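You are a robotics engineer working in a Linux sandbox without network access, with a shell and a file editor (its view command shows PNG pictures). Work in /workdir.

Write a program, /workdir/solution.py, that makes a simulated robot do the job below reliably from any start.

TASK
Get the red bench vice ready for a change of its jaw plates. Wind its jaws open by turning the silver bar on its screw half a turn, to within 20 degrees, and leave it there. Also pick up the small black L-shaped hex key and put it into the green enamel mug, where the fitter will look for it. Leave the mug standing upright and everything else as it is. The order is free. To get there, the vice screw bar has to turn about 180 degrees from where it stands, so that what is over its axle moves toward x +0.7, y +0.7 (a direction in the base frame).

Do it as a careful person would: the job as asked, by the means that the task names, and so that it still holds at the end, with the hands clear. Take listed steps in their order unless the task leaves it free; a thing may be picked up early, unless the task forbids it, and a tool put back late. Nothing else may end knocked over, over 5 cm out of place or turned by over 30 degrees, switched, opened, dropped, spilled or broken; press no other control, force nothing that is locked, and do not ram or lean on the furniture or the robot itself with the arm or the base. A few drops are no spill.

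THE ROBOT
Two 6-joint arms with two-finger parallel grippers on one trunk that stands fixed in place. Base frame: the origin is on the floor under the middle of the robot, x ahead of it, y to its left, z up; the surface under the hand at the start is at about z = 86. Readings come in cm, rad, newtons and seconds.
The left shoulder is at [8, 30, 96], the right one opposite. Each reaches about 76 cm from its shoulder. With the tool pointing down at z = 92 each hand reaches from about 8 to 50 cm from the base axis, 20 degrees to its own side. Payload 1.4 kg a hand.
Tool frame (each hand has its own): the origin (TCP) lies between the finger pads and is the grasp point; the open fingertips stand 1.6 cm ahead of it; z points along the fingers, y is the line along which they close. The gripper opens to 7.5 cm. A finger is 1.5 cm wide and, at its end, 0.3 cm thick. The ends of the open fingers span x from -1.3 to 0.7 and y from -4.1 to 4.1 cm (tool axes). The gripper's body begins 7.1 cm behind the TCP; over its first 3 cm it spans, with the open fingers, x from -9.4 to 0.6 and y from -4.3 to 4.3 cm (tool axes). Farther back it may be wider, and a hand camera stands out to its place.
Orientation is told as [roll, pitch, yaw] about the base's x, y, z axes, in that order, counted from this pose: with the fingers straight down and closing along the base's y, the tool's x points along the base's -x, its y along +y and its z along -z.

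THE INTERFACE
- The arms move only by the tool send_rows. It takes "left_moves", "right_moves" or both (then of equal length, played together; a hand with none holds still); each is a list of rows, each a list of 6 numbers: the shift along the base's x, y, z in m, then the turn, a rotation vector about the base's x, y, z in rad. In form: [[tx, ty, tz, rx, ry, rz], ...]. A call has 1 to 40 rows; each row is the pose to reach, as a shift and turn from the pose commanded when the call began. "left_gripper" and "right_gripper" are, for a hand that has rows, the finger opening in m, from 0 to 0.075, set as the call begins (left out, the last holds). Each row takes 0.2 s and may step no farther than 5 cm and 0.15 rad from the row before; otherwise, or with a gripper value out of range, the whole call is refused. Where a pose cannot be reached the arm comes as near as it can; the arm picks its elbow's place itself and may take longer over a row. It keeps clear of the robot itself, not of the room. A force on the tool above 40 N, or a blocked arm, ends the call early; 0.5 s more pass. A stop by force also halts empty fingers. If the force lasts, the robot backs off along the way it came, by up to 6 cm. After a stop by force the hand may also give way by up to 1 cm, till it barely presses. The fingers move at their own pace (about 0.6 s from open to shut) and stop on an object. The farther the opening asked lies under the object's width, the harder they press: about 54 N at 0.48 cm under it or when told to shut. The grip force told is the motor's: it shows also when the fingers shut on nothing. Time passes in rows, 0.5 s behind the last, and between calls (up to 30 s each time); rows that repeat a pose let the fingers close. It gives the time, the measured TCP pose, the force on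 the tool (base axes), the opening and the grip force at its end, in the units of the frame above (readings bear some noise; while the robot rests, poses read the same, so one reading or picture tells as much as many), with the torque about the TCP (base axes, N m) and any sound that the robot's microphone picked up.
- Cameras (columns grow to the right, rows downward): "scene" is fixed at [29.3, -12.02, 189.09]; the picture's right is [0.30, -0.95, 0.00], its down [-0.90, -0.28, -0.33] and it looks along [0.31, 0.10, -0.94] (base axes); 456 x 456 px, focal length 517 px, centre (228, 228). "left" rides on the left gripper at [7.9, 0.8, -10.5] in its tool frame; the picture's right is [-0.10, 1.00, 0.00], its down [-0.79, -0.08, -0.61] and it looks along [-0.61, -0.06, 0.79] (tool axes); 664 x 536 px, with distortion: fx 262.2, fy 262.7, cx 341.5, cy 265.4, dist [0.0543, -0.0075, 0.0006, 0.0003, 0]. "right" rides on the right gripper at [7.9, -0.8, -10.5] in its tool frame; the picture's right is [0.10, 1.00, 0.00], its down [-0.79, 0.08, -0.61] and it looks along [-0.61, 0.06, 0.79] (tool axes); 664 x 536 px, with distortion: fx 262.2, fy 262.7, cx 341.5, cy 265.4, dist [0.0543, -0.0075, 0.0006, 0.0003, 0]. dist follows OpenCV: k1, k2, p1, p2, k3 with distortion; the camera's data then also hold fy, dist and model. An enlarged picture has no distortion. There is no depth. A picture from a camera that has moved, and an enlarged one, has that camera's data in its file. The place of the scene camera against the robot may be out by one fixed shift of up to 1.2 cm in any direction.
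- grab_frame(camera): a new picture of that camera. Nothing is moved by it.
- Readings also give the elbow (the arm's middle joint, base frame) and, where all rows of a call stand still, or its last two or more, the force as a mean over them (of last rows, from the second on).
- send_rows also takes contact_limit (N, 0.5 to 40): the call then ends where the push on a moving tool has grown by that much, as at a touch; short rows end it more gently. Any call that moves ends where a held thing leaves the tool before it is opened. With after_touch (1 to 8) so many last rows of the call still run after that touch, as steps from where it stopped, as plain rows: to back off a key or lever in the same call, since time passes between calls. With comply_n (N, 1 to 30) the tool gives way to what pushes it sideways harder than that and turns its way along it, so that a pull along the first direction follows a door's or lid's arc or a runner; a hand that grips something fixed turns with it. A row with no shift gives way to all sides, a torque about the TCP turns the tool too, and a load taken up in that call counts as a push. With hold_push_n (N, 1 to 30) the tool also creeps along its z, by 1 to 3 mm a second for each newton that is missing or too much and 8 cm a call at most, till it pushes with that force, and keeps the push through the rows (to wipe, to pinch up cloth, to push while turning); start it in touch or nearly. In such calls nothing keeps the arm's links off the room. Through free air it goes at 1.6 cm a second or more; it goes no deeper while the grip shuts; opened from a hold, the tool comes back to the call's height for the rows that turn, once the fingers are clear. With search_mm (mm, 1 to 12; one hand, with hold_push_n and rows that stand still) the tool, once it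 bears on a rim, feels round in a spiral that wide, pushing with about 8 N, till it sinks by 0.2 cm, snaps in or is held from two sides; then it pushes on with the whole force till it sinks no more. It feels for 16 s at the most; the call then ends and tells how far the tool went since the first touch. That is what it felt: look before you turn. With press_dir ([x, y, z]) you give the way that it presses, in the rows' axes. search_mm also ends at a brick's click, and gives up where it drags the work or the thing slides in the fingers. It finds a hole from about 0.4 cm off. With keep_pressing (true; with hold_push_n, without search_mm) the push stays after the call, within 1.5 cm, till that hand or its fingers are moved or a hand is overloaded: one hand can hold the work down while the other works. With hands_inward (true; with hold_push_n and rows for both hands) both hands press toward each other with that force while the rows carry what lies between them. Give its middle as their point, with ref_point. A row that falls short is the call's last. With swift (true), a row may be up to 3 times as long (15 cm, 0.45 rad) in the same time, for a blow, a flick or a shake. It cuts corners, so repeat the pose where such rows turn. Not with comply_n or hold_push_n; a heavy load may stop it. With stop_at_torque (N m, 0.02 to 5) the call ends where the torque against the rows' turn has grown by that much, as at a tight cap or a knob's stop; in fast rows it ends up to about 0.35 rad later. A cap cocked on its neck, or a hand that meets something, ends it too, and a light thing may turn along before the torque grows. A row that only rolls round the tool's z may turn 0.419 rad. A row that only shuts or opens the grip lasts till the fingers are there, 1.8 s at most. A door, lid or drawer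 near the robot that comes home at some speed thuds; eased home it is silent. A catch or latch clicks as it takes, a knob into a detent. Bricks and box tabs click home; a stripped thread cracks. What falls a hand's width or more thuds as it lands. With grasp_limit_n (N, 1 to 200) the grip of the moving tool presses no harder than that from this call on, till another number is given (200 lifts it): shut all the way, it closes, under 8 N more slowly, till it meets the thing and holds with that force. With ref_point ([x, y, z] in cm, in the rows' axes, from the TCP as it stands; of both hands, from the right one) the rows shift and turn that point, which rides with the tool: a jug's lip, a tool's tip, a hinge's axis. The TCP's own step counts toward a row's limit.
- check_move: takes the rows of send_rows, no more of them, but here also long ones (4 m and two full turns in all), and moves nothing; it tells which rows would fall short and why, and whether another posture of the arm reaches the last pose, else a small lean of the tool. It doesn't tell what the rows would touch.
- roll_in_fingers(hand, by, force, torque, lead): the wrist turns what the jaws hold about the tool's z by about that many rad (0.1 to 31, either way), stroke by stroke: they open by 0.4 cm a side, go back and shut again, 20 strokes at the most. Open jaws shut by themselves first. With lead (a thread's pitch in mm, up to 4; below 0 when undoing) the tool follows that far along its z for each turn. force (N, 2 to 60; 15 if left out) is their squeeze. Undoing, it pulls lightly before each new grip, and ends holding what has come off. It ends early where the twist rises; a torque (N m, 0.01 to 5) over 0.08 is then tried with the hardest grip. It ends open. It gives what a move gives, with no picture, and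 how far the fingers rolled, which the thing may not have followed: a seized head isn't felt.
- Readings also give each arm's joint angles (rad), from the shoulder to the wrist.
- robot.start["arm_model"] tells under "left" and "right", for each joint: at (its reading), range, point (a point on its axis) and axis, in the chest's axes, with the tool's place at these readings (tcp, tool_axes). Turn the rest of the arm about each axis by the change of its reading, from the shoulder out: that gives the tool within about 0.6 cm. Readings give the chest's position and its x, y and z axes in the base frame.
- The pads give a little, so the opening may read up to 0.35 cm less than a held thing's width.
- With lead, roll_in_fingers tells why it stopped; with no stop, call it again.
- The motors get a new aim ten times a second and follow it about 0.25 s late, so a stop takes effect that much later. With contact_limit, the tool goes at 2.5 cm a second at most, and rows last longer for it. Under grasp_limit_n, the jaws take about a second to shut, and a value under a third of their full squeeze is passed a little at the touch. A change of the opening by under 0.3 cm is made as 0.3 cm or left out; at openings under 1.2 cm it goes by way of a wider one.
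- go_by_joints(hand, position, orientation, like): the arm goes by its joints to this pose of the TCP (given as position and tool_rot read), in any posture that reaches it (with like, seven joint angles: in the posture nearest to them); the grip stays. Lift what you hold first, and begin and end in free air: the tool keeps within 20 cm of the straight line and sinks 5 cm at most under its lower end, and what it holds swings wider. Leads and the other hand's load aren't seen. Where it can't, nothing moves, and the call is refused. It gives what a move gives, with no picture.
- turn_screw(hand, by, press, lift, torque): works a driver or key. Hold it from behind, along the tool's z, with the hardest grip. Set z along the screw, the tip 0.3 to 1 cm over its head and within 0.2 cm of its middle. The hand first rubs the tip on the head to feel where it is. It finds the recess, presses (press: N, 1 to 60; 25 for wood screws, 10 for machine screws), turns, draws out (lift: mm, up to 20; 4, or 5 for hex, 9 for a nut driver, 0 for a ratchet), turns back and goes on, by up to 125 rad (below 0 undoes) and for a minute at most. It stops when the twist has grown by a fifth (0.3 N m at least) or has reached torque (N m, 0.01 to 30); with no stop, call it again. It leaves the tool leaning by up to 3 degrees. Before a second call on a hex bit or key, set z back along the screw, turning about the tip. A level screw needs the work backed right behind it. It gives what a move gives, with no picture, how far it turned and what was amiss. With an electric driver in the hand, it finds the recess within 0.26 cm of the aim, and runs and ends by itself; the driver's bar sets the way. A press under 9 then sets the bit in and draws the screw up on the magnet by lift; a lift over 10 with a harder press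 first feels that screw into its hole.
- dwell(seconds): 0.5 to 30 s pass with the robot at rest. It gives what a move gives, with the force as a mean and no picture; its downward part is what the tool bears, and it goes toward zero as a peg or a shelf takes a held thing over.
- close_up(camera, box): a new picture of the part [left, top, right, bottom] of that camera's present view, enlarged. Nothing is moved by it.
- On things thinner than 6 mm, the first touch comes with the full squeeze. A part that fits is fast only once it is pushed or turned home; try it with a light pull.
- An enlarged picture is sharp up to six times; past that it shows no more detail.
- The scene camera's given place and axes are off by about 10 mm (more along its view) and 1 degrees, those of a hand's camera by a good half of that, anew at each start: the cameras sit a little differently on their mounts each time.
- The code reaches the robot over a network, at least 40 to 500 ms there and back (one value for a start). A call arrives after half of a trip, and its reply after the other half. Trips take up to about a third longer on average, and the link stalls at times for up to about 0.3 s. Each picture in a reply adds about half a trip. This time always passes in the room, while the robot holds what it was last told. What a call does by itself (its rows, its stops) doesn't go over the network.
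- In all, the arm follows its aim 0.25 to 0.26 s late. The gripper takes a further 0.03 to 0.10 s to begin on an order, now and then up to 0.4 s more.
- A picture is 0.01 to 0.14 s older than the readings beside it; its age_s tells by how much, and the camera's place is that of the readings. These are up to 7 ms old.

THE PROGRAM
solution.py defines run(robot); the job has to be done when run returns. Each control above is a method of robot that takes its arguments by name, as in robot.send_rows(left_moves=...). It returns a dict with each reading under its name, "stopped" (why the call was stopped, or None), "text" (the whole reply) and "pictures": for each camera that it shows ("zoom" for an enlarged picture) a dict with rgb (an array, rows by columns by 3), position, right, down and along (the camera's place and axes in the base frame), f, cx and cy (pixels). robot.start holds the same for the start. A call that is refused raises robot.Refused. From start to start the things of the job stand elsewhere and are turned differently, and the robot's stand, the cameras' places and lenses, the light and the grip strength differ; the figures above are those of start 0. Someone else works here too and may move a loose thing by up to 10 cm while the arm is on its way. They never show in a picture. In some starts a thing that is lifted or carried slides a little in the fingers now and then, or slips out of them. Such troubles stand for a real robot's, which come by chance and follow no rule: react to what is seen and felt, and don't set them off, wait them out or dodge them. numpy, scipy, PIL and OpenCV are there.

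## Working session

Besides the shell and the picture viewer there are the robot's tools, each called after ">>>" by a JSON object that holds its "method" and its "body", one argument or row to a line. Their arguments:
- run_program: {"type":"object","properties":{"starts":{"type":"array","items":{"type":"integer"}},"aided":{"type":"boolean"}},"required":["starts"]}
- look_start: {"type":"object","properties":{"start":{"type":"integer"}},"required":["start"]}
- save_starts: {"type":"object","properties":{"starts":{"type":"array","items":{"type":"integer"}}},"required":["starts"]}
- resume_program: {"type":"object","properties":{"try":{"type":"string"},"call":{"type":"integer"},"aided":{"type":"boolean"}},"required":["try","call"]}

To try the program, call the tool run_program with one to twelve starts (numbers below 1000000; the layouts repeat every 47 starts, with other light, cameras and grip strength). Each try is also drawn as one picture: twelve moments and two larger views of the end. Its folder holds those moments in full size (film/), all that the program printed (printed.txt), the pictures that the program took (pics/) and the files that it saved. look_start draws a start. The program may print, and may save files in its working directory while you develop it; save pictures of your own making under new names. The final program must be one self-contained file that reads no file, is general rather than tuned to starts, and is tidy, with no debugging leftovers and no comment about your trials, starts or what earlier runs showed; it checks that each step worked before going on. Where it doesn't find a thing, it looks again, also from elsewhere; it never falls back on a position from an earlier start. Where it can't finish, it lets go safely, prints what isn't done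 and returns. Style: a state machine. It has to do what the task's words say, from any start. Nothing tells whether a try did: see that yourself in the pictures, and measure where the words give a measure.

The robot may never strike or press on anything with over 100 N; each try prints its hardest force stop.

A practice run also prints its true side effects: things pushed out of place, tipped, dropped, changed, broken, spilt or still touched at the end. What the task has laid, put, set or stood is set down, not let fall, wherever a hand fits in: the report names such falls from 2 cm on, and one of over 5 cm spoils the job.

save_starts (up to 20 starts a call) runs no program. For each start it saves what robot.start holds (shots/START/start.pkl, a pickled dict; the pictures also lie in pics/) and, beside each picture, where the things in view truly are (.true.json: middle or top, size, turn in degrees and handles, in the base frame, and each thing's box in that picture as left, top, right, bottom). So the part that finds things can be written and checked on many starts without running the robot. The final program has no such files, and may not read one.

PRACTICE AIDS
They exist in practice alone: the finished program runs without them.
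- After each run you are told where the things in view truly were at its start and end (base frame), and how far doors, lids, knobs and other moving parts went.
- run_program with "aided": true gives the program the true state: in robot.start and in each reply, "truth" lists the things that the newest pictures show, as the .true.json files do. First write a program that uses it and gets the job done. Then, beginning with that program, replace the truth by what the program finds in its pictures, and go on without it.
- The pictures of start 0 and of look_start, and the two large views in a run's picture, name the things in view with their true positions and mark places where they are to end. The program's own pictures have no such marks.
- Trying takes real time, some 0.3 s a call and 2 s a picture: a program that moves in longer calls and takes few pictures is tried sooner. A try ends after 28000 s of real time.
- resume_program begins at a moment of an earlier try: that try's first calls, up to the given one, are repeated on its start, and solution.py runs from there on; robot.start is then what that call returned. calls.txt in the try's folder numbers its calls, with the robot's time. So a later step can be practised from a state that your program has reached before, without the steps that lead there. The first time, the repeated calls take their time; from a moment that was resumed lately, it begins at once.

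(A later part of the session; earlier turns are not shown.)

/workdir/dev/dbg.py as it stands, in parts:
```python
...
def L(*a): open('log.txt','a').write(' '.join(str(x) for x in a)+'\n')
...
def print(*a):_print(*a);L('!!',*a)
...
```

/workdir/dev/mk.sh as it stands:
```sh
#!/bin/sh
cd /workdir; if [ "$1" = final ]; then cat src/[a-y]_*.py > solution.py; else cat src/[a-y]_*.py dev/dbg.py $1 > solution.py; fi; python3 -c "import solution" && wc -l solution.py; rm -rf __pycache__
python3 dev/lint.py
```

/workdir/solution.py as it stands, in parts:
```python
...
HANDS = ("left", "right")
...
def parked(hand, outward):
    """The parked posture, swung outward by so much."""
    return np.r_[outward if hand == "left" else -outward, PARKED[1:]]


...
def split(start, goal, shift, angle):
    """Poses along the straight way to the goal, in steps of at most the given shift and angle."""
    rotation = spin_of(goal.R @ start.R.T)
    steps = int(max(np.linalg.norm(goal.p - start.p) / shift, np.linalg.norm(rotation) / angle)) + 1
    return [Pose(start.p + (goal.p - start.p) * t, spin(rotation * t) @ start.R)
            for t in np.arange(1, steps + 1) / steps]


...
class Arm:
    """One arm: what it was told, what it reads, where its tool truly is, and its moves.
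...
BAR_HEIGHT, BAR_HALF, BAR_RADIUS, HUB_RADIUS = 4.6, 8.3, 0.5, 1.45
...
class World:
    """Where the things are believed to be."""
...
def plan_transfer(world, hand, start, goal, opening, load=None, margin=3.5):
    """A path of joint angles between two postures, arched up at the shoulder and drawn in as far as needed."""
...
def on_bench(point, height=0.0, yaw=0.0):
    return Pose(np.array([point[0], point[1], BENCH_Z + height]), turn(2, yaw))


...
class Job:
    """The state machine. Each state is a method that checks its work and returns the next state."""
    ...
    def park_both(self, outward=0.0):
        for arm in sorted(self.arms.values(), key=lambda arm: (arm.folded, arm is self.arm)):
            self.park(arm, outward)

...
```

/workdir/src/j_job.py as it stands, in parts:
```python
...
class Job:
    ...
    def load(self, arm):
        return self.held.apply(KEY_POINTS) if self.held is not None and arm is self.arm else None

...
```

View /tmp/t.png

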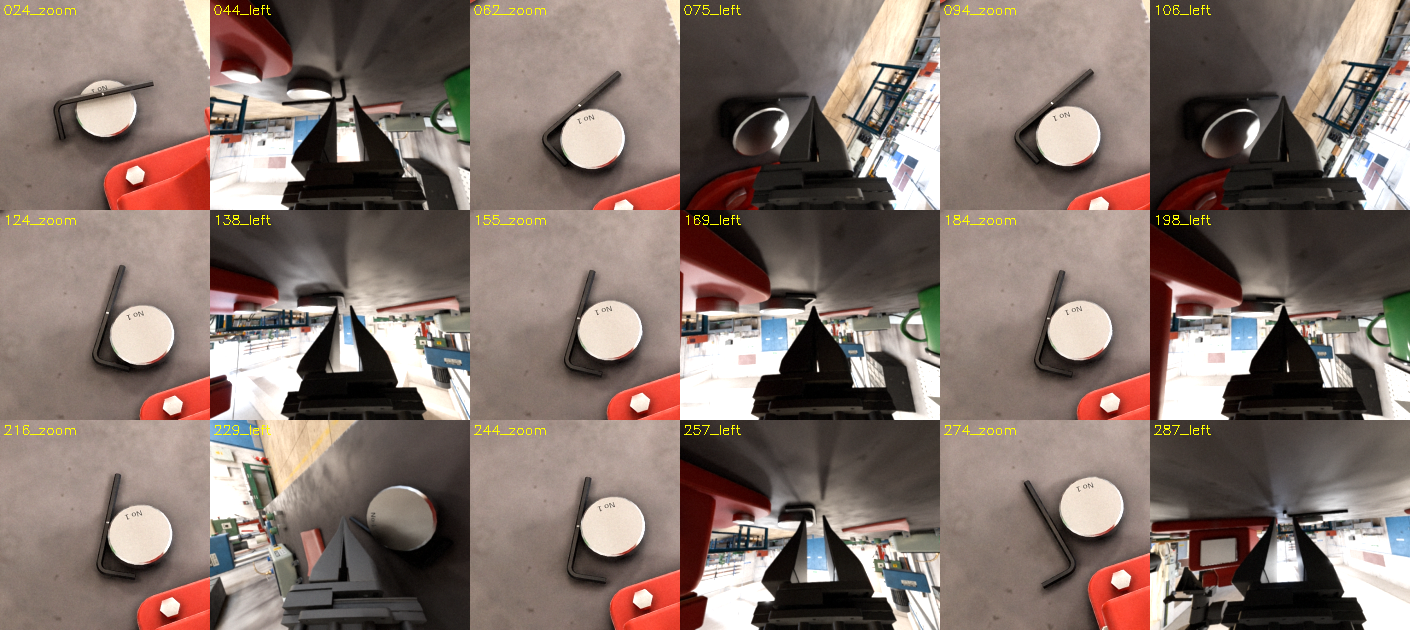

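>>> {"method": "run_program", "body": {
  "starts": [200,201,202,203,204,205,206,207,208,209,210,211]
}}

```text
start 200: the program ran to its end; ended at 286 s after 115 calls; force stops 0; side effects: none; picture: runs/055_start200/film.png
truly, at the start (base frame, cm): vice screw bar middle [42.0, 15.0, 90.6], turned to 0.0 degrees (shut 0.0, open 200.0); hex key middle [50.6, -5.9, 87.0], turned -6.0 degrees; mug top [66.4, 4.6, 86.4], turned -38.0 degrees; vice jaw middle [49.5, 15.0, 93.0], slid to 0.0 (shut 0.0, open 8.0); hardness sample middle [50.6, -6.0, 86.7], turned 0.0 degrees; shop rag middle [69.5, -22.0, 86.3], its own corners [[64.0, -30.4, 86.1], [64.6, -30.4, 86.3], [64.6, -30.1, 86.4], [64.1, -29.7, 86.6]], 27% lying open; swarf-coated parallel middle [56.5, -58.0, 87.2], turned -94.0 degrees; swarf-coated parallel middle [63.5, -58.0, 87.2], turned -86.0 degrees; enamel mug middle [67.6, 3.7, 90.0], turned -38.0 degrees; hardened punch middle [76.6, 15.0, 88.5], turned 0.0 degrees; drills drawer middle [66.8, -5.0, 73.1], slid to 0.0 (shut 0.0, open 41.6)
truly, at the end (base frame, cm): vice screw bar middle [41.7, 15.0, 90.6], turned to 183.3 degrees (shut 0.0, open 200.0); hex key middle [66.6, 5.0, 90.0], turned -48.0 degrees; mug top [66.4, 4.6, 86.4], turned -38.0 degrees; hardness sample middle [50.7, -6.0, 86.7], turned 1.0 degrees; vice jaw middle [49.2, 15.0, 93.0], slid to 0.31 (shut 0.0, open 8.0); swarf-coated parallel middle [56.5, -58.0, 87.2], turned -94.0 degrees
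truly, parts that move: vice screw bar turns from 0 (shut) to 200 (open) degrees: 0 at the start, 0 to 183.3 on the way, 183.3 at the end; vice jaw slides from 0 (shut) to 80 (open) mm: 0 at the start, 0 to 3.1 on the way, 3.1 at the end; drills drawer slides from 0 (shut) to 416 (open) mm: 0 at the start, 0 to 0 on the way, 0 at the end
The arms are not parked: the right arm fell short.
Done: the key is in the mug and the bar has turned 186 degrees.

start 201: the program ran to its end; ended at 219 s after 119 calls; force stops 0; side effects: none; picture: runs/055_start201/film.png
truly, at the start (base frame, cm): vice screw bar middle [68.6, 9.2, 90.6], turned to 0.0 degrees (shut 0.0, open 200.0); hex key middle [68.3, -15.2, 87.0], turned -51.0 degrees; mug top [76.1, -29.6, 86.4], turned 127.0 degrees; shop rag middle [61.9, -36.4, 86.3], its own corners [[52.0, -38.5, 86.1], [52.5, -38.9, 86.3], [52.6, -38.6, 86.4], [52.6, -38.0, 86.6]], 27% lying open; hardness sample middle [68.2, -15.2, 86.7], turned -45.0 degrees; enamel mug middle [75.2, -28.4, 90.0], turned 127.0 degrees; drills drawer middle [72.0, -22.5, 73.1], slid to 0.0 (shut 0.0, open 41.6); vice jaw middle [73.9, 3.9, 93.0], slid to 0.0 (shut 0.0, open 8.0); clamps drawer middle [26.0, -68.4, 73.1], slid to 0.0 (shut 0.0, open 41.6)
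truly, at the end (base frame, cm): vice screw bar middle [68.4, 9.4, 90.6], turned to 179.7 degrees (shut 0.0, open 200.0); hex key middle [75.2, -29.8, 91.1], turned 29.0 degrees; mug top [76.1, -29.6, 86.4], turned 127.0 degrees; swarf-coated parallel middle [27.2, -52.7, 87.2], turned -139.0 degrees; swarf-coated parallel middle [32.2, -57.6, 87.2], turned -131.0 degrees; shop rag middle [61.9, -36.4, 86.3], its own corners [[52.0, -38.5, 86.1], [52.5, -38.9, 86.3], [52.6, -38.6, 86.4], [52.6, -38.0, 86.6]], 27% lying open
truly, parts that move: vice screw bar turns from 0 (shut) to 200 (open) degrees: 0 at the start, 0 to 179.7 on the way, 179.7 at the end; drills drawer slides from 0 (shut) to 416 (open) mm: 0 at the start, 0 to 0 on the way, 0 at the end; vice jaw slides from 0 (shut) to 80 (open) mm: 0 at the start, 0 to 3 on the way, 3 at the end; clamps drawer slides from 0 (shut) to 416 (open) mm: 0 at the start, 0 to 0 on the way, 0 at the end
Done: the key is in the mug and the bar has turned 182 degrees.

start 202: the program ran to its end; ended at 195 s after 113 calls; force stops 0; side effects: none; picture: runs/055_start202/film.png
truly, at the start (base frame, cm): vice screw bar middle [68.6, 9.2, 90.6], turned to 0.0 degrees (shut 0.0, open 200.0); hex key middle [61.9, -13.7, 87.0], turned -51.0 degrees; mug top [75.0, -22.6, 86.4], turned 110.0 degrees; shop rag middle [61.9, -36.4, 86.3], its own corners [[52.0, -38.5, 86.1], [52.5, -38.9, 86.3], [52.6, -38.6, 86.4], [52.6, -38.0, 86.6]], 27% lying open; hardness sample middle [61.9, -13.8, 86.7], turned -45.0 degrees; enamel mug middle [74.5, -21.2, 90.0], turned 110.0 degrees; drills drawer middle [72.0, -22.5, 73.1], slid to 0.0 (shut 0.0, open 41.6); vice jaw middle [73.9, 3.9, 93.0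], slid to 0.0 (shut 0.0, open 8.0); clamps drawer middle [26.0, -68.4, 73.1], slid to 0.0 (shut 0.0, open 41.6)
truly, at the end (base frame, cm): vice screw bar middle [68.4, 9.4, 90.6], turned to 178.6 degrees (shut 0.0, open 200.0); hex key middle [73.4, -22.7, 90.7], turned 18.0 degrees; mug top [75.0, -22.6, 86.4], turned 110.0 degrees; swarf-coated parallel middle [27.2, -52.7, 87.2], turned -139.0 degrees; swarf-coated parallel middle [32.2, -57.6, 87.2], turned -131.0 degrees; shop rag middle [61.9, -36.4, 86.3], its own corners [[52.0, -38.5, 86.1], [52.5, -38.9, 86.3], [52.6, -38.6, 86.4], [52.6, -38.0, 86.6]], 27% lying open; hardness sample middle [61.9, -13.8, 86.7], turned -45.0 degrees
truly, parts that move: vice screw bar turns from 0 (shut) to 200 (open) degrees: 0 at the start, 0 to 178.6 on the way, 178.6 at the end; drills drawer slides from 0 (shut) to 416 (open) mm: 0 at the start, 0 to 0 on the way, 0 at the end; vice jaw slides from 0 (shut) to 80 (open) mm: 0 at the start, 0 to 3 on the way, 3 at the end; clamps drawer slides from 0 (shut) to 416 (open) mm: 0 at the start, 0 to 0 on the way, 0 at the end
Done: the key is in the mug and the bar has turned 185 degrees.

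start 203: the program ran to its end; ended at 308 s after 132 calls; force stops 0; side effects: none; picture: runs/055_start203/film.png
truly, at the start (base frame, cm): vice screw bar middle [47.0, 10.0, 90.6], turned to 0.0 degrees (shut 0.0, open 200.0); hex key middle [55.9, -10.9, 87.0], turned -6.0 degrees; vice jaw middle [54.5, 10.0, 93.0], slid to 0.0 (shut 0.0, open 8.0); hardness sample middle [55.9, -11.0, 86.7], turned 0.0 degrees; shop rag middle [74.5, -27.0, 86.3], its own corners [[69.0, -35.4, 86.1], [69.6, -35.4, 86.3], [69.6, -35.1, 86.4], [69.1, -34.7, 86.6]], 27% lying open; swarf-coated parallel middle [61.5, -63.0, 87.2], turned -94.0 degrees; drills drawer middle [71.8, -10.0, 73.1], slid to 0.0 (shut 0.0, open 41.6); enamel mug middle [76.0, -10.4, 90.0], turned 145.0 degrees; swarf-coated parallel middle [68.5, -63.0, 87.2], turned -86.0 degrees
truly, at the end (base frame, cm): vice screw bar middle [46.7, 10.0, 90.6], turned to 183.8 degrees (shut 0.0, open 200.0); hex key middle [78.3, -12.9, 91.0], turned 68.0 degrees; vice jaw middle [54.2, 10.0, 93.0], slid to 0.31 (shut 0.0, open 8.0); hardness sample middle [55.9, -11.0, 86.7], turned 0.0 degrees
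truly, parts that move: vice screw bar turns from 0 (shut) to 200 (open) degrees: 0 at the start, 0 to 183.8 on the way, 183.8 at the end; vice jaw slides from 0 (shut) to 80 (open) mm: 0 at the start, 0 to 3.1 on the way, 3.1 at the end; drills drawer slides from 0 (shut) to 416 (open) mm: 0 at the start, 0 to 0 on the way, 0 at the end
GRASP_KEY: the key is not where it was seen before
Done: the key is in the mug and the bar has turned 187 degrees.

start 204: the program ran to its end; ended at 386 s after 221 calls; force stops 0; side effects: none; picture: runs/055_start204/film.png
truly, at the start (base frame, cm): vice screw bar middle [42.0, 15.0, 90.6], turned to -0.0 degrees (shut 0.0, open 200.0); hex key middle [61.7, -5.9, 87.0], turned -6.0 degrees; mug top [74.5, 10.2, 86.4], turned -167.0 degrees; vice jaw middle [49.5, 15.0, 93.0], slid to -0.0 (shut 0.0, open 8.0); shop rag middle [69.5, -22.0, 86.3], its own corners [[64.0, -30.4, 86.1], [64.6, -30.4, 86.3], [64.6, -30.1, 86.4], [64.1, -29.7, 86.6]], 27% lying open; hardness sample middle [61.7, -6.0, 86.7], turned 0.0 degrees; swarf-coated parallel middle [56.5, -58.0, 87.2], turned -94.0 degrees; swarf-coated parallel middle [63.5, -58.0, 87.2], turned -86.0 degrees; enamel mug middle [73.0, 9.9, 90.0], turned -167.0 degrees; drills drawer middle [66.8, -5.0, 73.1], slid to 0.0 (shut 0.0, open 41.6)
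truly, at the end (base frame, cm): vice screw bar middle [41.7, 15.0, 90.6], turned to 184.4 degrees (shut 0.0, open 200.0); hex key middle [74.9, 7.4, 90.0], turned -67.0 degrees; mug top [74.4, 10.3, 86.4], turned -170.0 degrees; vice jaw middle [49.1, 15.0, 93.0], slid to 0.31 (shut 0.0, open 8.0); swarf-coated parallel middle [56.5, -58.0, 87.2], turned -94.0 degrees
truly, parts that move: vice screw bar turns from 0 (shut) to 200 (open) degrees: -0 at the start, -0 to 184.4 on the way, 184.4 at the end; vice jaw slides from 0 (shut) to 80 (open) mm: -0 at the start, -0 to 3.1 on the way, 3.1 at the end; drills drawer slides from 0 (shut) to 416 (open) mm: 0 at the start, 0 to 0 on the way, 0 at the end
Done: the key is in the mug and the bar has turned 182 degrees.

start 205: the program ran to its end; ended at 415 s after 238 calls; force stops 0; side effects: none; picture: runs/055_start205/film.png
truly, at the start (base frame, cm): vice screw bar middle [50.0, -13.0, 90.6], turned to 0.0 degrees (shut 0.0, open 200.0); hex key middle [61.3, 4.0, 87.0], turned 84.0 degrees; mug top [54.0, 31.1, 86.4], turned -79.0 degrees; hardened punch middle [40.4, 30.0, 88.5], turned 90.0 degrees; enamel mug middle [54.3, 29.6, 90.0], turned -79.0 degrees; vice jaw middle [50.0, -5.5, 93.0], slid to 0.0 (shut 0.0, open 8.0); hardness sample middle [61.4, 4.0, 86.7], turned 90.0 degrees; drills drawer middle [70.0, 11.8, 73.1], slid to 0.0 (shut 0.0, open 41.6)
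truly, at the end (base frame, cm): vice screw bar middle [50.0, -13.3, 90.6], turned to 180.9 degrees (shut 0.0, open 200.0); hex key middle [54.1, 31.1, 90.0], turned -177.0 degrees; mug top [54.0, 31.1, 86.4], turned -79.0 degrees; hardened punch middle [40.4, 30.0, 88.5], turned 90.0 degrees; enamel mug middle [54.3, 29.6, 90.0], turned -79.0 degrees; vice jaw middle [50.0, -5.8, 93.0], slid to 0.3 (shut 0.0, open 8.0)
truly, parts that move: vice screw bar turns from 0 (shut) to 200 (open) degrees: 0 at the start, 0 to 180.9 on the way, 180.9 at the end; vice jaw slides from 0 (shut) to 80 (open) mm: 0 at the start, 0 to 3 on the way, 3 at the end; drills drawer slides from 0 (shut) to 416 (open) mm: 0 at the start, 0 to 0 on the way, 0 at the end
APPROACH_KEY: the key is not where it was seen before
CARRY_KEY: the left arm was stopped: stopped in row 4 (left hand): the held thing left the tool; the commanded pose is now the measured one
RECOVER: the key is not in the fingers
GRASP_KEY: the key is not where it was seen before
GRASP_KEY: the key is not where it was seen before
Done: the key is in the mug and the bar has turned 181 degrees.

start 206: the program ran to its end; ended at 225 s after 116 calls; force stops 0; side effects: none; picture: runs/055_start206/film.png
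truly, at the start (base frame, cm): vice screw bar middle [42.0, 15.0, 90.6], turned to 0.0 degrees (shut 0.0, open 200.0); hex key middle [62.3, -5.9, 87.0], turned -6.0 degrees; mug top [77.8, -3.5, 86.4], turned -13.0 degrees; vice jaw middle [49.5, 15.0, 93.0], slid to 0.0 (shut 0.0, open 8.0); shop rag middle [69.5, -22.0, 86.3], its own corners [[64.0, -30.4, 86.1], [64.6, -30.4, 86.3], [64.6, -30.1, 86.4], [64.1, -29.7, 86.6]], 27% lying open; swarf-coated parallel middle [56.5, -58.0, 87.2], turned -94.0 degrees; hardness sample middle [62.3, -6.0, 86.7], turned 0.0 degrees; swarf-coated parallel middle [63.5, -58.0, 87.2], turned -86.0 degrees; drills drawer middle [66.8, -5.0, 73.1], slid to 0.0 (shut 0.0, open 41.6)
truly, at the end (base frame, cm): vice screw bar middle [41.7, 15.0, 90.6], turned to 178.6 degrees (shut 0.0, open 200.0); hex key middle [78.2, -3.8, 90.0], turned 79.0 degrees; vice jaw middle [49.2, 15.0, 93.0], slid to 0.3 (shut 0.0, open 8.0); swarf-coated parallel middle [56.5, -58.0, 87.2], turned -94.0 degrees
truly, parts that move: vice screw bar turns from 0 (shut) to 200 (open) degrees: 0 at the start, 0 to 178.6 on the way, 178.6 at the end; vice jaw slides from 0 (shut) to 80 (open) mm: 0 at the start, 0 to 3 on the way, 3 at the end; drills drawer slides from 0 (shut) to 416 (open) mm: 0 at the start, 0 to 0 on the way, 0 at the end
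The arms are not parked: the right arm fell short.
Done: the key is in the mug and the bar has turned 177 degrees.

start 207: the program ran to its end; ended at 218 s after 126 calls; force stops 0; side effects: none; picture: runs/055_start207/film.png
truly, at the start (base frame, cm): vice screw bar middle [50.0, -13.0, 90.6], turned to 0.0 degrees (shut 0.0, open 200.0); hex key middle [70.9, 9.2, 87.0], turned 84.0 degrees; mug top [61.3, 36.9, 86.4], turned 90.0 degrees; hardened punch middle [50.0, 35.2, 88.5], turned 90.0 degrees; enamel mug middle [61.3, 38.4, 90.0], turned 90.0 degrees; vice jaw middle [50.0, -5.5, 93.0], slid to 0.0 (shut 0.0, open 8.0); hardness sample middle [71.0, 9.2, 86.7], turned 90.0 degrees; drills drawer middle [70.0, 11.8, 73.1], slid to 0.0 (shut 0.0, open 41.6)
truly, at the end (base frame, cm): vice screw bar middle [50.0, -13.3, 90.6], turned to 179.2 degrees (shut 0.0, open 200.0); hex key middle [59.7, 39.5, 90.0], turned 102.0 degrees; mug top [61.3, 36.9, 86.4], turned 90.0 degrees; hardened punch middle [50.0, 35.2, 88.5], turned 90.0 degrees; vice jaw middle [50.0, -5.8, 93.0], slid to 0.3 (shut 0.0, open 8.0); enamel mug middle [61.3, 38.4, 90.0], turned 90.0 degrees
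truly, parts that move: vice screw bar turns from 0 (shut) to 200 (open) degrees: 0 at the start, 0 to 179.2 on the way, 179.2 at the end; vice jaw slides from 0 (shut) to 80 (open) mm: 0 at the start, 0 to 3 on the way, 3 at the end; drills drawer slides from 0 (shut) to 416 (open) mm: 0 at the start, 0 to 0 on the way, 0 at the end
GRASP_KEY: the key is not where it was seen before
Done: the key is in the mug and the bar has turned 177 degrees.

start 208: the program ran to its end; ended at 170 s after 115 calls; force stops 0; side effects: none; picture: runs/055_start208/film.png
truly, at the start (base frame, cm): vice screw bar middle [50.0, -13.0, 90.6], turned to 0.0 degrees (shut 0.0, open 200.0); hex key middle [64.3, 4.0, 87.0], turned 84.0 degrees; mug top [55.8, 31.4, 86.4], turned 156.0 degrees; hardened punch middle [43.4, 30.0, 88.5], turned 90.0 degrees; enamel mug middle [54.4, 32.0, 90.0], turned 156.0 degrees; vice jaw middle [50.0, -5.5, 93.0], slid to 0.0 (shut 0.0, open 8.0); hardness sample middle [64.4, 4.0, 86.7], turned 90.0 degrees; drills drawer middle [70.0, 11.8, 73.1], slid to 0.0 (shut 0.0, open 41.6)
truly, at the end (base frame, cm): vice screw bar middle [50.0, -13.3, 90.6], turned to 183.6 degrees (shut 0.0, open 200.0); hex key middle [55.0, 32.1, 90.4], turned 22.0 degrees; mug top [55.8, 31.4, 86.4], turned 156.0 degrees; hardened punch middle [43.4, 30.0, 88.5], turned 90.0 degrees; enamel mug middle [54.5, 32.0, 90.0], turned 156.0 degrees; vice jaw middle [50.0, -5.8, 93.0], slid to 0.31 (shut 0.0, open 8.0)
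truly, parts that move: vice screw bar turns from 0 (shut) to 200 (open) degrees: 0 at the start, 0 to 183.6 on the way, 183.6 at the end; vice jaw slides from 0 (shut) to 80 (open) mm: 0 at the start, 0 to 3.1 on the way, 3.1 at the end; drills drawer slides from 0 (shut) to 416 (open) mm: 0 at the start, 0 to 0 on the way, 0 at the end
Done: the key is in the mug and the bar has turned 181 degrees.

start 209: the program ran to its end; ended at 247 s after 124 calls; force stops 0; side effects: none; picture: runs/055_start209/film.png
truly, at the start (base frame, cm): vice screw bar middle [68.6, 9.2, 90.6], turned to 0.0 degrees (shut 0.0, open 200.0); hex key middle [63.1, -14.9, 87.0], turned -51.0 degrees; mug top [81.3, -22.1, 86.4], turned 173.0 degrees; shop rag middle [61.9, -36.4, 86.3], its own corners [[52.0, -38.5, 86.1], [52.5, -38.9, 86.3], [52.6, -38.6, 86.4], [52.6, -38.0, 86.6]], 27% lying open; hardness sample middle [63.1, -15.0, 86.7], turned -45.0 degrees; drills drawer middle [72.0, -22.5, 73.1], slid to 0.0 (shut 0.0, open 41.6); enamel mug middle [79.8, -21.9, 90.0], turned 173.0 degrees; vice jaw middle [73.9, 3.9, 93.0], slid to 0.0 (shut 0.0, open 8.0); clamps drawer middle [26.0, -68.4, 73.1], slid to 0.0 (shut 0.0, open 41.6)
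truly, at the end (base frame, cm): vice screw bar middle [68.4, 9.4, 90.6], turned to 177.7 degrees (shut 0.0, open 200.0); hex key middle [79.4, -20.9, 91.0], turned -34.0 degrees; mug top [81.3, -22.1, 86.4], turned 173.0 degrees; swarf-coated parallel middle [27.2, -52.7, 87.2], turned -139.0 degrees; swarf-coated parallel middle [32.2, -57.6, 87.2], turned -131.0 degrees; shop rag middle [61.9, -36.4, 86.3], its own corners [[52.0, -38.5, 86.1], [52.5, -38.9, 86.3], [52.6, -38.6, 86.4], [52.6, -38.0, 86.6]], 27% lying open; hardness sample middle [63.1, -15.0, 86.7], turned -44.0 degrees
truly, parts that move: vice screw bar turns from 0 (shut) to 200 (open) degrees: 0 at the start, 0 to 177.7 on the way, 177.7 at the end; drills drawer slides from 0 (shut) to 416 (open) mm: 0 at the start, 0 to 0 on the way, 0 at the end; vice jaw slides from 0 (shut) to 80 (open) mm: 0 at the start, 0 to 3 on the way, 3 at the end; clamps drawer slides from 0 (shut) to 416 (open) mm: 0 at the start, 0 to 0 on the way, 0 at the end
Done: the key is in the mug and the bar has turned 176 degrees.

start 210: the program ran to its end; ended at 299 s after 158 calls; force stops 0; side effects: none; picture: runs/055_start210/film.png
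truly, at the start (base frame, cm): vice screw bar middle [61.5, 2.1, 90.6], turned to 0.0 degrees (shut 0.0, open 200.0); hex key middle [56.8, -22.8, 87.0], turned -51.0 degrees; hardness sample middle [56.8, -22.8, 86.7], turned -45.0 degrees; shop rag middle [54.8, -43.5, 86.3], its own corners [[44.9, -45.5, 86.1], [45.4, -45.9, 86.3], [45.6, -45.7, 86.4], [45.5, -45.1, 86.6]], 27% lying open; drills drawer middle [64.9, -29.5, 73.1], slid to 0.0 (shut 0.0, open 41.6); vice jaw middle [66.8, -3.2, 93.0], slid to 0.0 (shut 0.0, open 8.0); enamel mug middle [81.4, -33.3, 90.0], turned 54.0 degrees
truly, at the end (base frame, cm): vice screw bar middle [61.3, 2.3, 90.6], turned to 179.9 degrees (shut 0.0, open 200.0); hex key middle [80.5, -35.0, 90.3], turned 139.0 degrees; mug top [80.6, -34.5, 86.4], turned 54.0 degrees; swarf-coated parallel middle [20.2, -59.8, 87.2], turned -139.0 degrees; hardness sample middle [56.8, -22.8, 86.7], turned -45.0 degrees; shop rag middle [54.8, -43.5, 86.3], its own corners [[44.9, -45.5, 86.1], [45.4, -45.9, 86.3], [45.6, -45.7, 86.4], [45.5, -45.1, 86.6]], 27% lying open; swarf-coated parallel middle [25.1, -64.7, 87.2], turned -131.0 degrees
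truly, parts that move: vice screw bar turns from 0 (shut) to 200 (open) degrees: 0 at the start, 0 to 179.9 on the way, 179.9 at the end; drills drawer slides from 0 (shut) to 416 (open) mm: 0 at the start, 0 to 0 on the way, 0 at the end; vice jaw slides from 0 (shut) to 80 (open) mm: 0 at the start, 0 to 3 on the way, 3 at the end
APPROACH_KEY: the key is not where it was seen before
GRASP_KEY: the right arm was stopped: stopped in row 5 (right hand): the held thing left the tool; the commanded pose is now the measured one
RECOVER: the key is not in the fingers
Done: the key is in the mug and the bar has turned 180 degrees.

start 211: the program ran to its end; ended at 257 s after 120 calls; force stops 0; side effects: none; picture: runs/055_start211/film.png
truly, at the start (base frame, cm): vice screw bar middle [47.0, 15.0, 90.6], turned to 0.0 degrees (shut 0.0, open 200.0); hex key middle [57.1, -5.9, 87.0], turned -6.0 degrees; mug top [74.1, 4.8, 86.4], turned -153.0 degrees; vice jaw middle [54.5, 15.0, 93.0], slid to 0.0 (shut 0.0, open 8.0); hardness sample middle [57.1, -6.0, 86.7], turned 0.0 degrees; swarf-coated parallel middle [61.5, -58.0, 87.2], turned -94.0 degrees; shop rag middle [74.5, -22.0, 86.3], its own corners [[69.0, -30.4, 86.1], [69.6, -30.4, 86.3], [69.6, -30.1, 86.4], [69.1, -29.7, 86.6]], 27% lying open; swarf-coated parallel middle [68.5, -58.0, 87.2], turned -86.0 degrees; enamel mug middle [72.8, 4.1, 90.0], turned -153.0 degrees; drills drawer middle [71.8, -5.0, 73.1], slid to 0.0 (shut 0.0, open 41.6)
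truly, at the end (base frame, cm): vice screw bar middle [46.7, 15.0, 90.6], turned to 185.4 degrees (shut 0.0, open 200.0); hex key middle [74.0, 4.9, 90.0], turned 14.0 degrees; mug top [74.1, 4.8, 86.4], turned -153.0 degrees; vice jaw middle [54.1, 15.0, 93.0], slid to 0.31 (shut 0.0, open 8.0); hardness sample middle [57.1, -6.0, 86.7], turned 0.0 degrees
truly, parts that move: vice screw bar turns from 0 (shut) to 200 (open) degrees: 0 at the start, 0 to 185.4 on the way, 185.4 at the end; vice jaw slides from 0 (shut) to 80 (open) mm: 0 at the start, 0 to 3.1 on the way, 3.1 at the end; drills drawer slides from 0 (shut) to 416 (open) mm: 0 at the start, 0 to 0 on the way, 0 at the end
Done: the key is in the mug and the bar has turned 184 degrees.
```

```bash
cd /workdir/runs && tail -n 12 055_start200/calls.txt | tr '\n' ';'; echo; tail -n 8 055_start206/calls.txt | tr '\n' ';'; ls 055_start200/film; python3 - <<'EOF'
import cv2,numpy as np
ims=[cv2.imread(f'/workdir/runs/055_start{s}/film.png')[600:] for s in (200,206)]
ims=[np.hstack([i[:,120:520],i[:,712:1208]]) for i in ims]
cv2.imwrite('/tmp/t.png',np.vstack(ims))
EOF
cat /workdir/dev/dbg.py | head -70
```

```text
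104 263.5 s send_rows;105 265.6 s send_rows;106 268.2 s send_rows;107 270.1 s send_rows;108 271.5 s send_rows;109 273.0 s send_rows;110 274.8 s send_rows;111 277.1 s send_rows;112 278.4 s dwell;113 278.7 s grab_frame;114 284.9 s send_rows;115 286.1 s send_rows;
109 210.4 s send_rows;110 211.4 s send_rows;111 213.0 s send_rows;112 217.2 s send_rows;113 218.3 s dwell;114 218.4 s grab_frame;115 224.1 s send_rows;116 225.1 s send_rows;00_0s.png
01_13s.png
02_27s.png
03_95s.png
04_127s.png
05_144s.png
06_162s.png
07_176s.png
08_198s.png
09_233s.png
10_262s.png
11_286s.png
# ---- development hooks (not part of the final program)
import pickle,time
np.set_printoptions(precision=2,suppress=True,linewidth=200)
MV=[]
G=dict(n=0,truth={},job=None,t=0)
def L(*a): open('log.txt','a').write(' '.join(str(x) for x in a)+'\n')
class Spy:
    def __init__(s,r):
        s.r=r;s.start=r.start;s.Refused=r.Refused;s.see(r.start);s.calls=0
    def see(s,rep):
        for t in rep.get('truth') or []:G['truth'][t['name']]=t
        G['t']=rep.get('t',G['t']);G['reply']=rep
    def __getattr__(s,n):
        def f(**k):
            rep=getattr(s.r,n)(**k);s.see(rep);s.calls+=1
            if n=='send_rows':
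                MV.append((s.calls,k,{x:rep[x] for x in rep if x.startswith(('left','right'))},rep['stopped']));pickle.dump(MV,open('mv.pkl','wb'))
                h='left' if 'left_moves' in k else 'right';a=G['job'].arms[h]
                open('moves.txt','a').write('%d t%.0f %s rows %d last %s pos %s F %s w %.2f %s\n'%(s.calls,rep['t'],h[0],len(k[h+'_moves']),np.array(k[h+'_moves'][-1][:3])*100,np.array(rep[h+'_position']),np.array(rep[h+'_force']),rep[h+'_grip_width'],rep['stopped'] or ''))
            return rep
        return f
def save(view,shapes,pose,tag,before=None):
    G['n']+=1
    im=np.ascontiguousarray(np.clip(view.rgb[...,::-1]*np.where(view.seen>0,1,.7)[...,None],0,255).astype('u1'))
    for p,col in((before,(255,0,255)),(pose,(0,255,255))):
        if p is not None:
            for s in shapes:
                for x,y in view.project(p.apply(s.edges(view,p,6)[0])): cv2.circle(im,(int(round(x)),int(round(y))),1 if p is pose else 0,col,-1)
    for c,t in(((0,0,0),3),((0,255,255),1)):cv2.putText(im,'%d %s'%(G['n'],tag),(3,18),0,.6,c,t)
    cv2.imwrite('o%03d.jpg'%G['n'],im);return G['n']
def plain(x):
    if isinstance(x,(Pose,View,Prior,Shape,World)):return (type(x).__name__,{k:(v.astype('u1') if k=='rgb' else plain(v)) for k,v in vars(x).items()})
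    if isinstance(x,(list,tuple)):return [plain(v) for v in x]
    return x
_locate=locate
def locate(view,shapes,prior,*a):
    f=_locate(view,shapes,prior,*a);n=save(view,shapes,f.pose,'%s %s'%(f.quality,f.share),prior.pose);o=prior.offset(f.pose)
    pickle.dump(plain([view,shapes,prior,*a]),open('o%03d.pkl'%n,'wb'))
    L('   fit',n,sys._getframe(1).f_code.co_name,'q',f.quality,'sh',f.share,'s %.2f'%f.score,'d',o[:3],np.degrees(o[3:]).round(1),'prior %.1f'%prior.spread[0]);return f
import sys
_fk=find_key
def find_key(view,world,middle,reach):
    f=_fk(view,world,middle,reach);n=save(view,[KEY],f and f.pose,'key %.2f'%(f.score if f else 0));pickle.dump(plain([view,world,middle,reach]),open('o%03d.pkl'%n,'wb'))
    L('   findkey',n,reach,f and '%.2f %s yaw %.0f'%(f.score,f.pose.p,np.degrees(f.pose.yaw)));return f
_km=key_in_mug
def key_in_mug(view,mug):
    s=_km(view,mug);L('   inmug',save(view,[MUG_RIM],on_bench(mug),'mug %.2f'%s),'%.2f'%s,mug);return s
_fb=find_bar
def find_bar(view,vice,e):
    a=_fb(view,vice,e);L('   bar',save(view,[BAR],vice@Pose(np.zeros(3),turn(0,-a)),'bar'),'exp %.0f got %.1f'%(np.degrees(e),np.degrees(a)),'true',G['truth'].get('vice screw bar',{}).get('now'));return a
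_step=Job.step
def step(self,state):
    G['job']=self;L(state.name,'t%.0f'%G['t'],'call',self.robot.calls);t=time.process_time();r=_step(self,state)
    g=self.plan
    if state.name=='APPROACH_KEY' and isinstance(g,Drag):L('   drag',g.hand,g.path.p[0],g.path.p[-1]-g.path.p[0],'cost %.1f'%g.cost)
    elif state.name in('APPROACH_KEY','OFFER_KEY') and g:L('   grasp',g.hand,'at',g.held.local(pinch_of(g.held).p).round(1),'leg in tool',pinch_of(g.held).R[:,0],'y.z %.2f'%g.tool.R[2,1],'open %.1f bite %.2f cost %.1f'%(g.opening,g.bite,g.cost))
    if self.arm and state.name!='SURVEY':L('   arm',self.arm.hand[0],'shift',self.arm.shift,'twist',np.degrees(spin_of(self.arm.twist)).round(1),'scene',self.cameras.scene_shift,'w %.2f'%self.arm.opening,'cpu %.0f'%(time.process_time()-t))
    pickle.dump(plain(self.world),open('world%03d.pkl'%self.robot.calls,'wb'))
    return r
Job.step=step
_pl=Job.placing
def pl(self):
    p=_pl(self);L('   placing',p and 'lift %.1f cost %.1f'%(p.lift,p.cost));return p
Job.placing=pl
_print=print
def print(*a):_print(*a);L('!!',*a)
def run(robot): Job(Spy(robot)).run()
```

View /tmp/t.png

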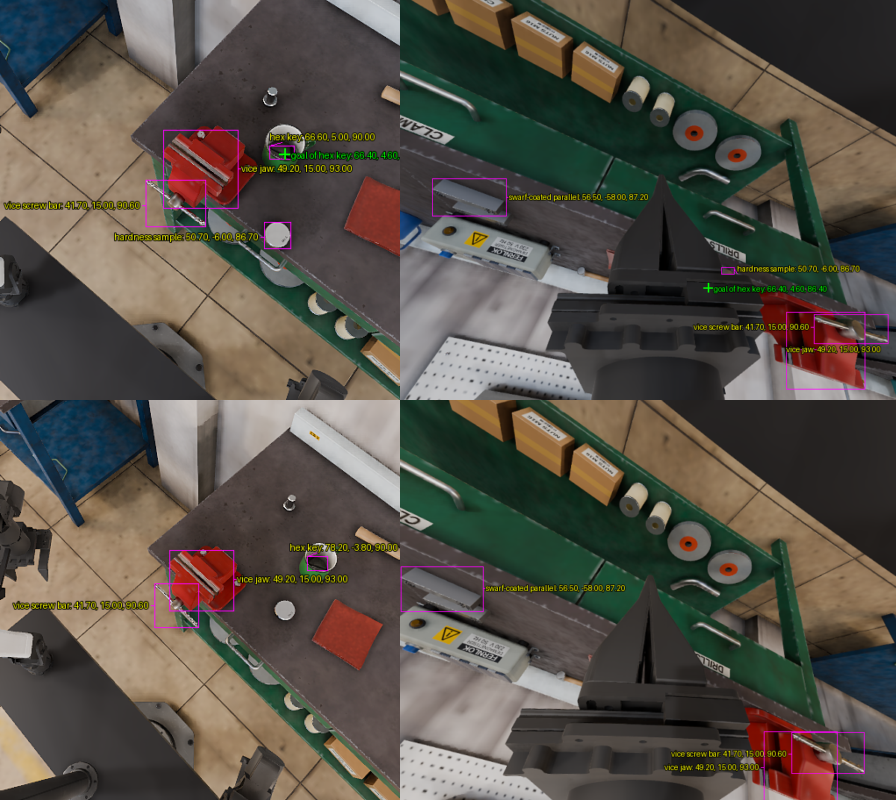

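```bash
cd /workdir && cp solution.py /tmp/final_25of25.py && cat > /tmp/parktest.py <<'EOF'


def run(robot):
    np.set_printoptions(precision=2, suppress=True, linewidth=200)
    class Spy:
        start, Refused = robot.start, robot.Refused
        def send_rows(s, **k):
            r = robot.send_rows(**k)
            h = 'left' if 'left_moves' in k else 'right'
            print(h, len(k[h + '_moves']), np.array(k[h + '_moves'][-1]), np.array(r[h + '_position']), np.array(r[h + '_joint angles']))
            print('   ', [l[:420] for l in r['text'].split('\n') if 'reach' in l])
            return r
    job = Job.__new__(Job)
    job.robot = Spy(); job.arms = {h: Arm(job.robot, h) for h in HANDS}
    job.world = World(vice=on_bench((42, 15), BAR_HEIGHT, 0.0)); job.registered = True; job.held = None; job.arm = job.arms['right']
    for a in job.arms.values(): print(a.hand, a.q, a.read.p)
    a = job.arms['right']
    print(plan_transfer(job.world, 'right', a.q, parked('right', 0), 0.0, None, 4.0)[::8])
    try:
        job.park_both()
    except Trouble as t:
        print(t)
    print(a.q)
EOF
cat /tmp/final_25of25.py /tmp/parktest.py > solution.py
```

```text
(no output)
```

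>>> {"method": "resume_program", "body": {
  "try": "055_start200",
  "call": 112
}}

```text
start 200: the program ran to its end; ended at 288 s after 3 calls; force stops 0; side effects: none; picture: runs/056_start200/film.png
truly, at the start (base frame, cm): vice screw bar middle [42.0, 15.0, 90.6], turned to 0.0 degrees (shut 0.0, open 200.0); hex key middle [50.6, -5.9, 87.0], turned -6.0 degrees; mug top [66.4, 4.6, 86.4], turned -38.0 degrees; vice jaw middle [49.5, 15.0, 93.0], slid to 0.0 (shut 0.0, open 8.0); hardness sample middle [50.6, -6.0, 86.7], turned 0.0 degrees; shop rag middle [69.5, -22.0, 86.3], its own corners [[64.0, -30.4, 86.1], [64.6, -30.4, 86.3], [64.6, -30.1, 86.4], [64.1, -29.7, 86.6]], 27% lying open; swarf-coated parallel middle [56.5, -58.0, 87.2], turned -94.0 degrees; swarf-coated parallel middle [63.5, -58.0, 87.2], turned -86.0 degrees; enamel mug middle [67.6, 3.7, 90.0], turned -38.0 degrees; hardened punch middle [76.6, 15.0, 88.5], turned 0.0 degrees; drills drawer middle [66.8, -5.0, 73.1], slid to 0.0 (shut 0.0, open 41.6)
truly, at the end (base frame, cm): vice screw bar middle [41.7, 15.0, 90.6], turned to 183.3 degrees (shut 0.0, open 200.0); hex key middle [66.6, 5.0, 90.0], turned -48.0 degrees; mug top [66.4, 4.6, 86.4], turned -38.0 degrees; vice jaw middle [49.2, 15.0, 93.0], slid to 0.31 (shut 0.0, open 8.0); hardness sample middle [50.7, -6.0, 86.7], turned 1.0 degrees; swarf-coated parallel middle [56.5, -58.0, 87.2], turned -94.0 degrees
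truly, parts that move: vice screw bar turns from 0 (shut) to 200 (open) degrees: 0 at the start, 0 to 183.3 on the way, 183.3 at the end; vice jaw slides from 0 (shut) to 80 (open) mm: 0 at the start, 0 to 3.1 on the way, 3.1 at the end; drills drawer slides from 0 (shut) to 416 (open) mm: 0 at the start, 0 to 0 on the way, 0 at the end
left [ 0.8  -0.19  1.91  1.36  0.    0.  ] [19.34 43.84 99.95]
right [ 1.27  0.74  1.57  0.4   1.02 -1.31] [35.2   9.33 91.49]
[[ 1.27  0.74  1.57  0.4   1.02 -1.31]
 [ 1.27  0.49  1.57  0.4   1.02 -1.31]
 [ 0.85  0.18  1.68  0.72  0.68 -0.87]
 [ 0.42 -0.14  1.8   1.04  0.34 -0.44]
 [ 0.   -0.45  1.92  1.36  0.    0.  ]
 [ 0.   -0.2   1.92  1.36  0.    0.  ]]
right 21 [-0.04 -0.38  0.12  1.25  0.32 -1.41] [ 31.5  -28.05 103.52] [ 0.25 -0.26  0.    1.86  1.14  1.77 -0.27]
    []
right 7 [-0.06 -0.02 -0.04  0.21  0.32 -0.45] [ 25.23 -30.01  99.88] [-0.01 -0.21  0.    1.93  1.34  1.56 -0.01]
    []
left 8 [ 0.06 -0.14 -0.    0.   -0.   -0.8 ] [24.59 29.71 99.82] [ 0.   -0.21  0.    1.93  1.36  1.56  0.01]
    []
[-0.01 -0.21  1.93  1.34 -0.01 -0.01]
```

```bash
cd /workdir && python3 - <<'EOF'
p='dev/dbg.py';s=open(p).read()
if 'REACHTEXT' not in s:
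    s=s.replace("            return rep\n","                if 'out of reach' in rep['text']:L('REACHTEXT',s.calls,[l[:600] for l in rep['text'].split('\\n') if 'reach' in l],rep[h+'_joint angles'])\n            return rep\n",1)
open(p,'w').write(s)
EOF
dev/mk.sh
```

```text
2195 solution.py
long lines 0
```

>>> {"method": "run_program", "body": {
  "starts": [200,206]
}}

```text
start 200: the program ran to its end; ended at 286 s after 113 calls; force stops 0; side effects: none; picture: runs/057_start200/film.png
truly, at the start (base frame, cm): vice screw bar middle [42.0, 15.0, 90.6], turned to 0.0 degrees (shut 0.0, open 200.0); hex key middle [50.6, -5.9, 87.0], turned -6.0 degrees; mug top [66.4, 4.6, 86.4], turned -38.0 degrees; vice jaw middle [49.5, 15.0, 93.0], slid to 0.0 (shut 0.0, open 8.0); hardness sample middle [50.6, -6.0, 86.7], turned 0.0 degrees; shop rag middle [69.5, -22.0, 86.3], its own corners [[64.0, -30.4, 86.1], [64.6, -30.4, 86.3], [64.6, -30.1, 86.4], [64.1, -29.7, 86.6]], 27% lying open; swarf-coated parallel middle [56.5, -58.0, 87.2], turned -94.0 degrees; swarf-coated parallel middle [63.5, -58.0, 87.2], turned -86.0 degrees; enamel mug middle [67.6, 3.7, 90.0], turned -38.0 degrees; hardened punch middle [76.6, 15.0, 88.5], turned 0.0 degrees; drills drawer middle [66.8, -5.0, 73.1], slid to 0.0 (shut 0.0, open 41.6)
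truly, at the end (base frame, cm): vice screw bar middle [41.7, 15.0, 90.6], turned to 180.3 degrees (shut 0.0, open 200.0); hex key middle [66.5, 4.0, 90.1], turned 166.0 degrees; mug top [66.4, 4.6, 86.4], turned -38.0 degrees; vice jaw middle [49.2, 15.0, 93.0], slid to 0.3 (shut 0.0, open 8.0); hardness sample middle [50.6, -6.0, 86.7], turned 0.0 degrees; swarf-coated parallel middle [56.5, -58.0, 87.2], turned -94.0 degrees
truly, parts that move: vice screw bar turns from 0 (shut) to 200 (open) degrees: 0 at the start, 0 to 180.3 on the way, 180.3 at the end; vice jaw slides from 0 (shut) to 80 (open) mm: 0 at the start, 0 to 3 on the way, 3 at the end; drills drawer slides from 0 (shut) to 416 (open) mm: 0 at the start, 0 to 0 on the way, 0 at the end
Done: the key is in the mug and the bar has turned 181 degrees.

start 206: the program ran to its end; ended at 218 s after 116 calls; force stops 0; side effects: none; picture: runs/057_start206/film.png
truly, at the start (base frame, cm): vice screw bar middle [42.0, 15.0, 90.6], turned to 0.0 degrees (shut 0.0, open 200.0); hex key middle [62.3, -5.9, 87.0], turned -6.0 degrees; mug top [77.8, -3.5, 86.4], turned -13.0 degrees; vice jaw middle [49.5, 15.0, 93.0], slid to 0.0 (shut 0.0, open 8.0); shop rag middle [69.5, -22.0, 86.3], its own corners [[64.0, -30.4, 86.1], [64.6, -30.4, 86.3], [64.6, -30.1, 86.4], [64.1, -29.7, 86.6]], 27% lying open; swarf-coated parallel middle [56.5, -58.0, 87.2], turned -94.0 degrees; hardness sample middle [62.3, -6.0, 86.7], turned 0.0 degrees; swarf-coated parallel middle [63.5, -58.0, 87.2], turned -86.0 degrees; drills drawer middle [66.8, -5.0, 73.1], slid to 0.0 (shut 0.0, open 41.6)
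truly, at the end (base frame, cm): vice screw bar middle [41.7, 15.0, 90.6], turned to 183.1 degrees (shut 0.0, open 200.0); hex key middle [78.4, -3.6, 90.1], turned -133.0 degrees; vice jaw middle [49.2, 15.0, 93.0], slid to 0.31 (shut 0.0, open 8.0); swarf-coated parallel middle [56.5, -58.0, 87.2], turned -94.0 degrees
truly, parts that move: vice screw bar turns from 0 (shut) to 200 (open) degrees: 0 at the start, 0 to 183.1 on the way, 183.1 at the end; vice jaw slides from 0 (shut) to 80 (open) mm: 0 at the start, 0 to 3.1 on the way, 3.1 at the end; drills drawer slides from 0 (shut) to 416 (open) mm: 0 at the start, 0 to 0 on the way, 0 at the end
The arms are not parked: the right arm fell short.
Done: the key is in the mug and the bar has turned 182 degrees.
```

```bash
cd /workdir/runs/057_start206 && grep REACHTEXT log.txt | cut -c1-900; tail -n 3 moves.txt; ls world*.pkl | tail -1; cat ../../dev/S.py | head -20; python3 - <<'EOF'
import pickle,numpy as np
np.set_printoptions(precision=2,suppress=True,linewidth=200)
MV=pickle.load(open('mv.pkl','rb'))
for n,k,r,s in MV[-3:]:
    print(n,np.array(r['right_joint angles']),r['right_elbow'])
print(np.array(MV[-1][1]['right_moves']))
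EOF
```

```text
REACHTEXT 116 ["right hand out of reach, approached as far as the arm can: row 2 (row 2: the arm would meet the robot's body; short by 0.4 cm and 0.035 rad)"] [0.187, -0.518, 0.0, 2.445, 0.927, 1.719, -0.202]
112 t210 r rows 12 last [0.44 0.34 1.97] pos [36.43  8.46 92.23] F [-2.1 -7.8  1.2] w 0.00 
115 t217 r rows 20 last [-11.8  -38.21   0.06] pos [ 25.14 -29.68  92.2 ] F [1.9 1.5 1.2] w 0.00 
116 t218 r rows 9 last [ 0.25 -0.26  8.16] pos [ 22.91 -30.2   92.02] F [3.3 2.4 0.3] w 0.00 
world116.pkl
import glob,sys
sys.path.insert(0,'/workdir/dev')
for f in sorted(glob.glob('/workdir/src/[a-y]_*.py'))+['/workdir/dev/aid.py']:
    exec(compile(open(f).read(),f,'exec'))
112 [ 1.24  0.7   0.    1.58  0.42  2.54 -1.34] [12.32, -11.9, 116.1]
115 [ 0.27 -0.45  0.    2.42  0.86  1.78 -0.3 ] [-3.21, -32.62, 119.72]
116 [ 0.19 -0.52  0.    2.44  0.93  1.72 -0.2 ] [-4.9, -31.99, 118.9]
[[-0.01 -0.   -0.    0.05  0.02 -0.09]
 [-0.03 -0.01 -0.    0.11  0.04 -0.19]
 [-0.04 -0.01 -0.    0.16  0.05 -0.28]
 [-0.05 -0.01 -0.    0.21  0.07 -0.38]
 [-0.06 -0.   -0.01  0.26  0.08 -0.47]
 [-0.06 -0.    0.01  0.27  0.12 -0.5 ]
 [-0.04 -0.    0.04  0.26  0.16 -0.51]
 [-0.02 -0.    0.06  0.25  0.2  -0.51]
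 [ 0.   -0.    0.08  0.23  0.24 -0.52]]
```

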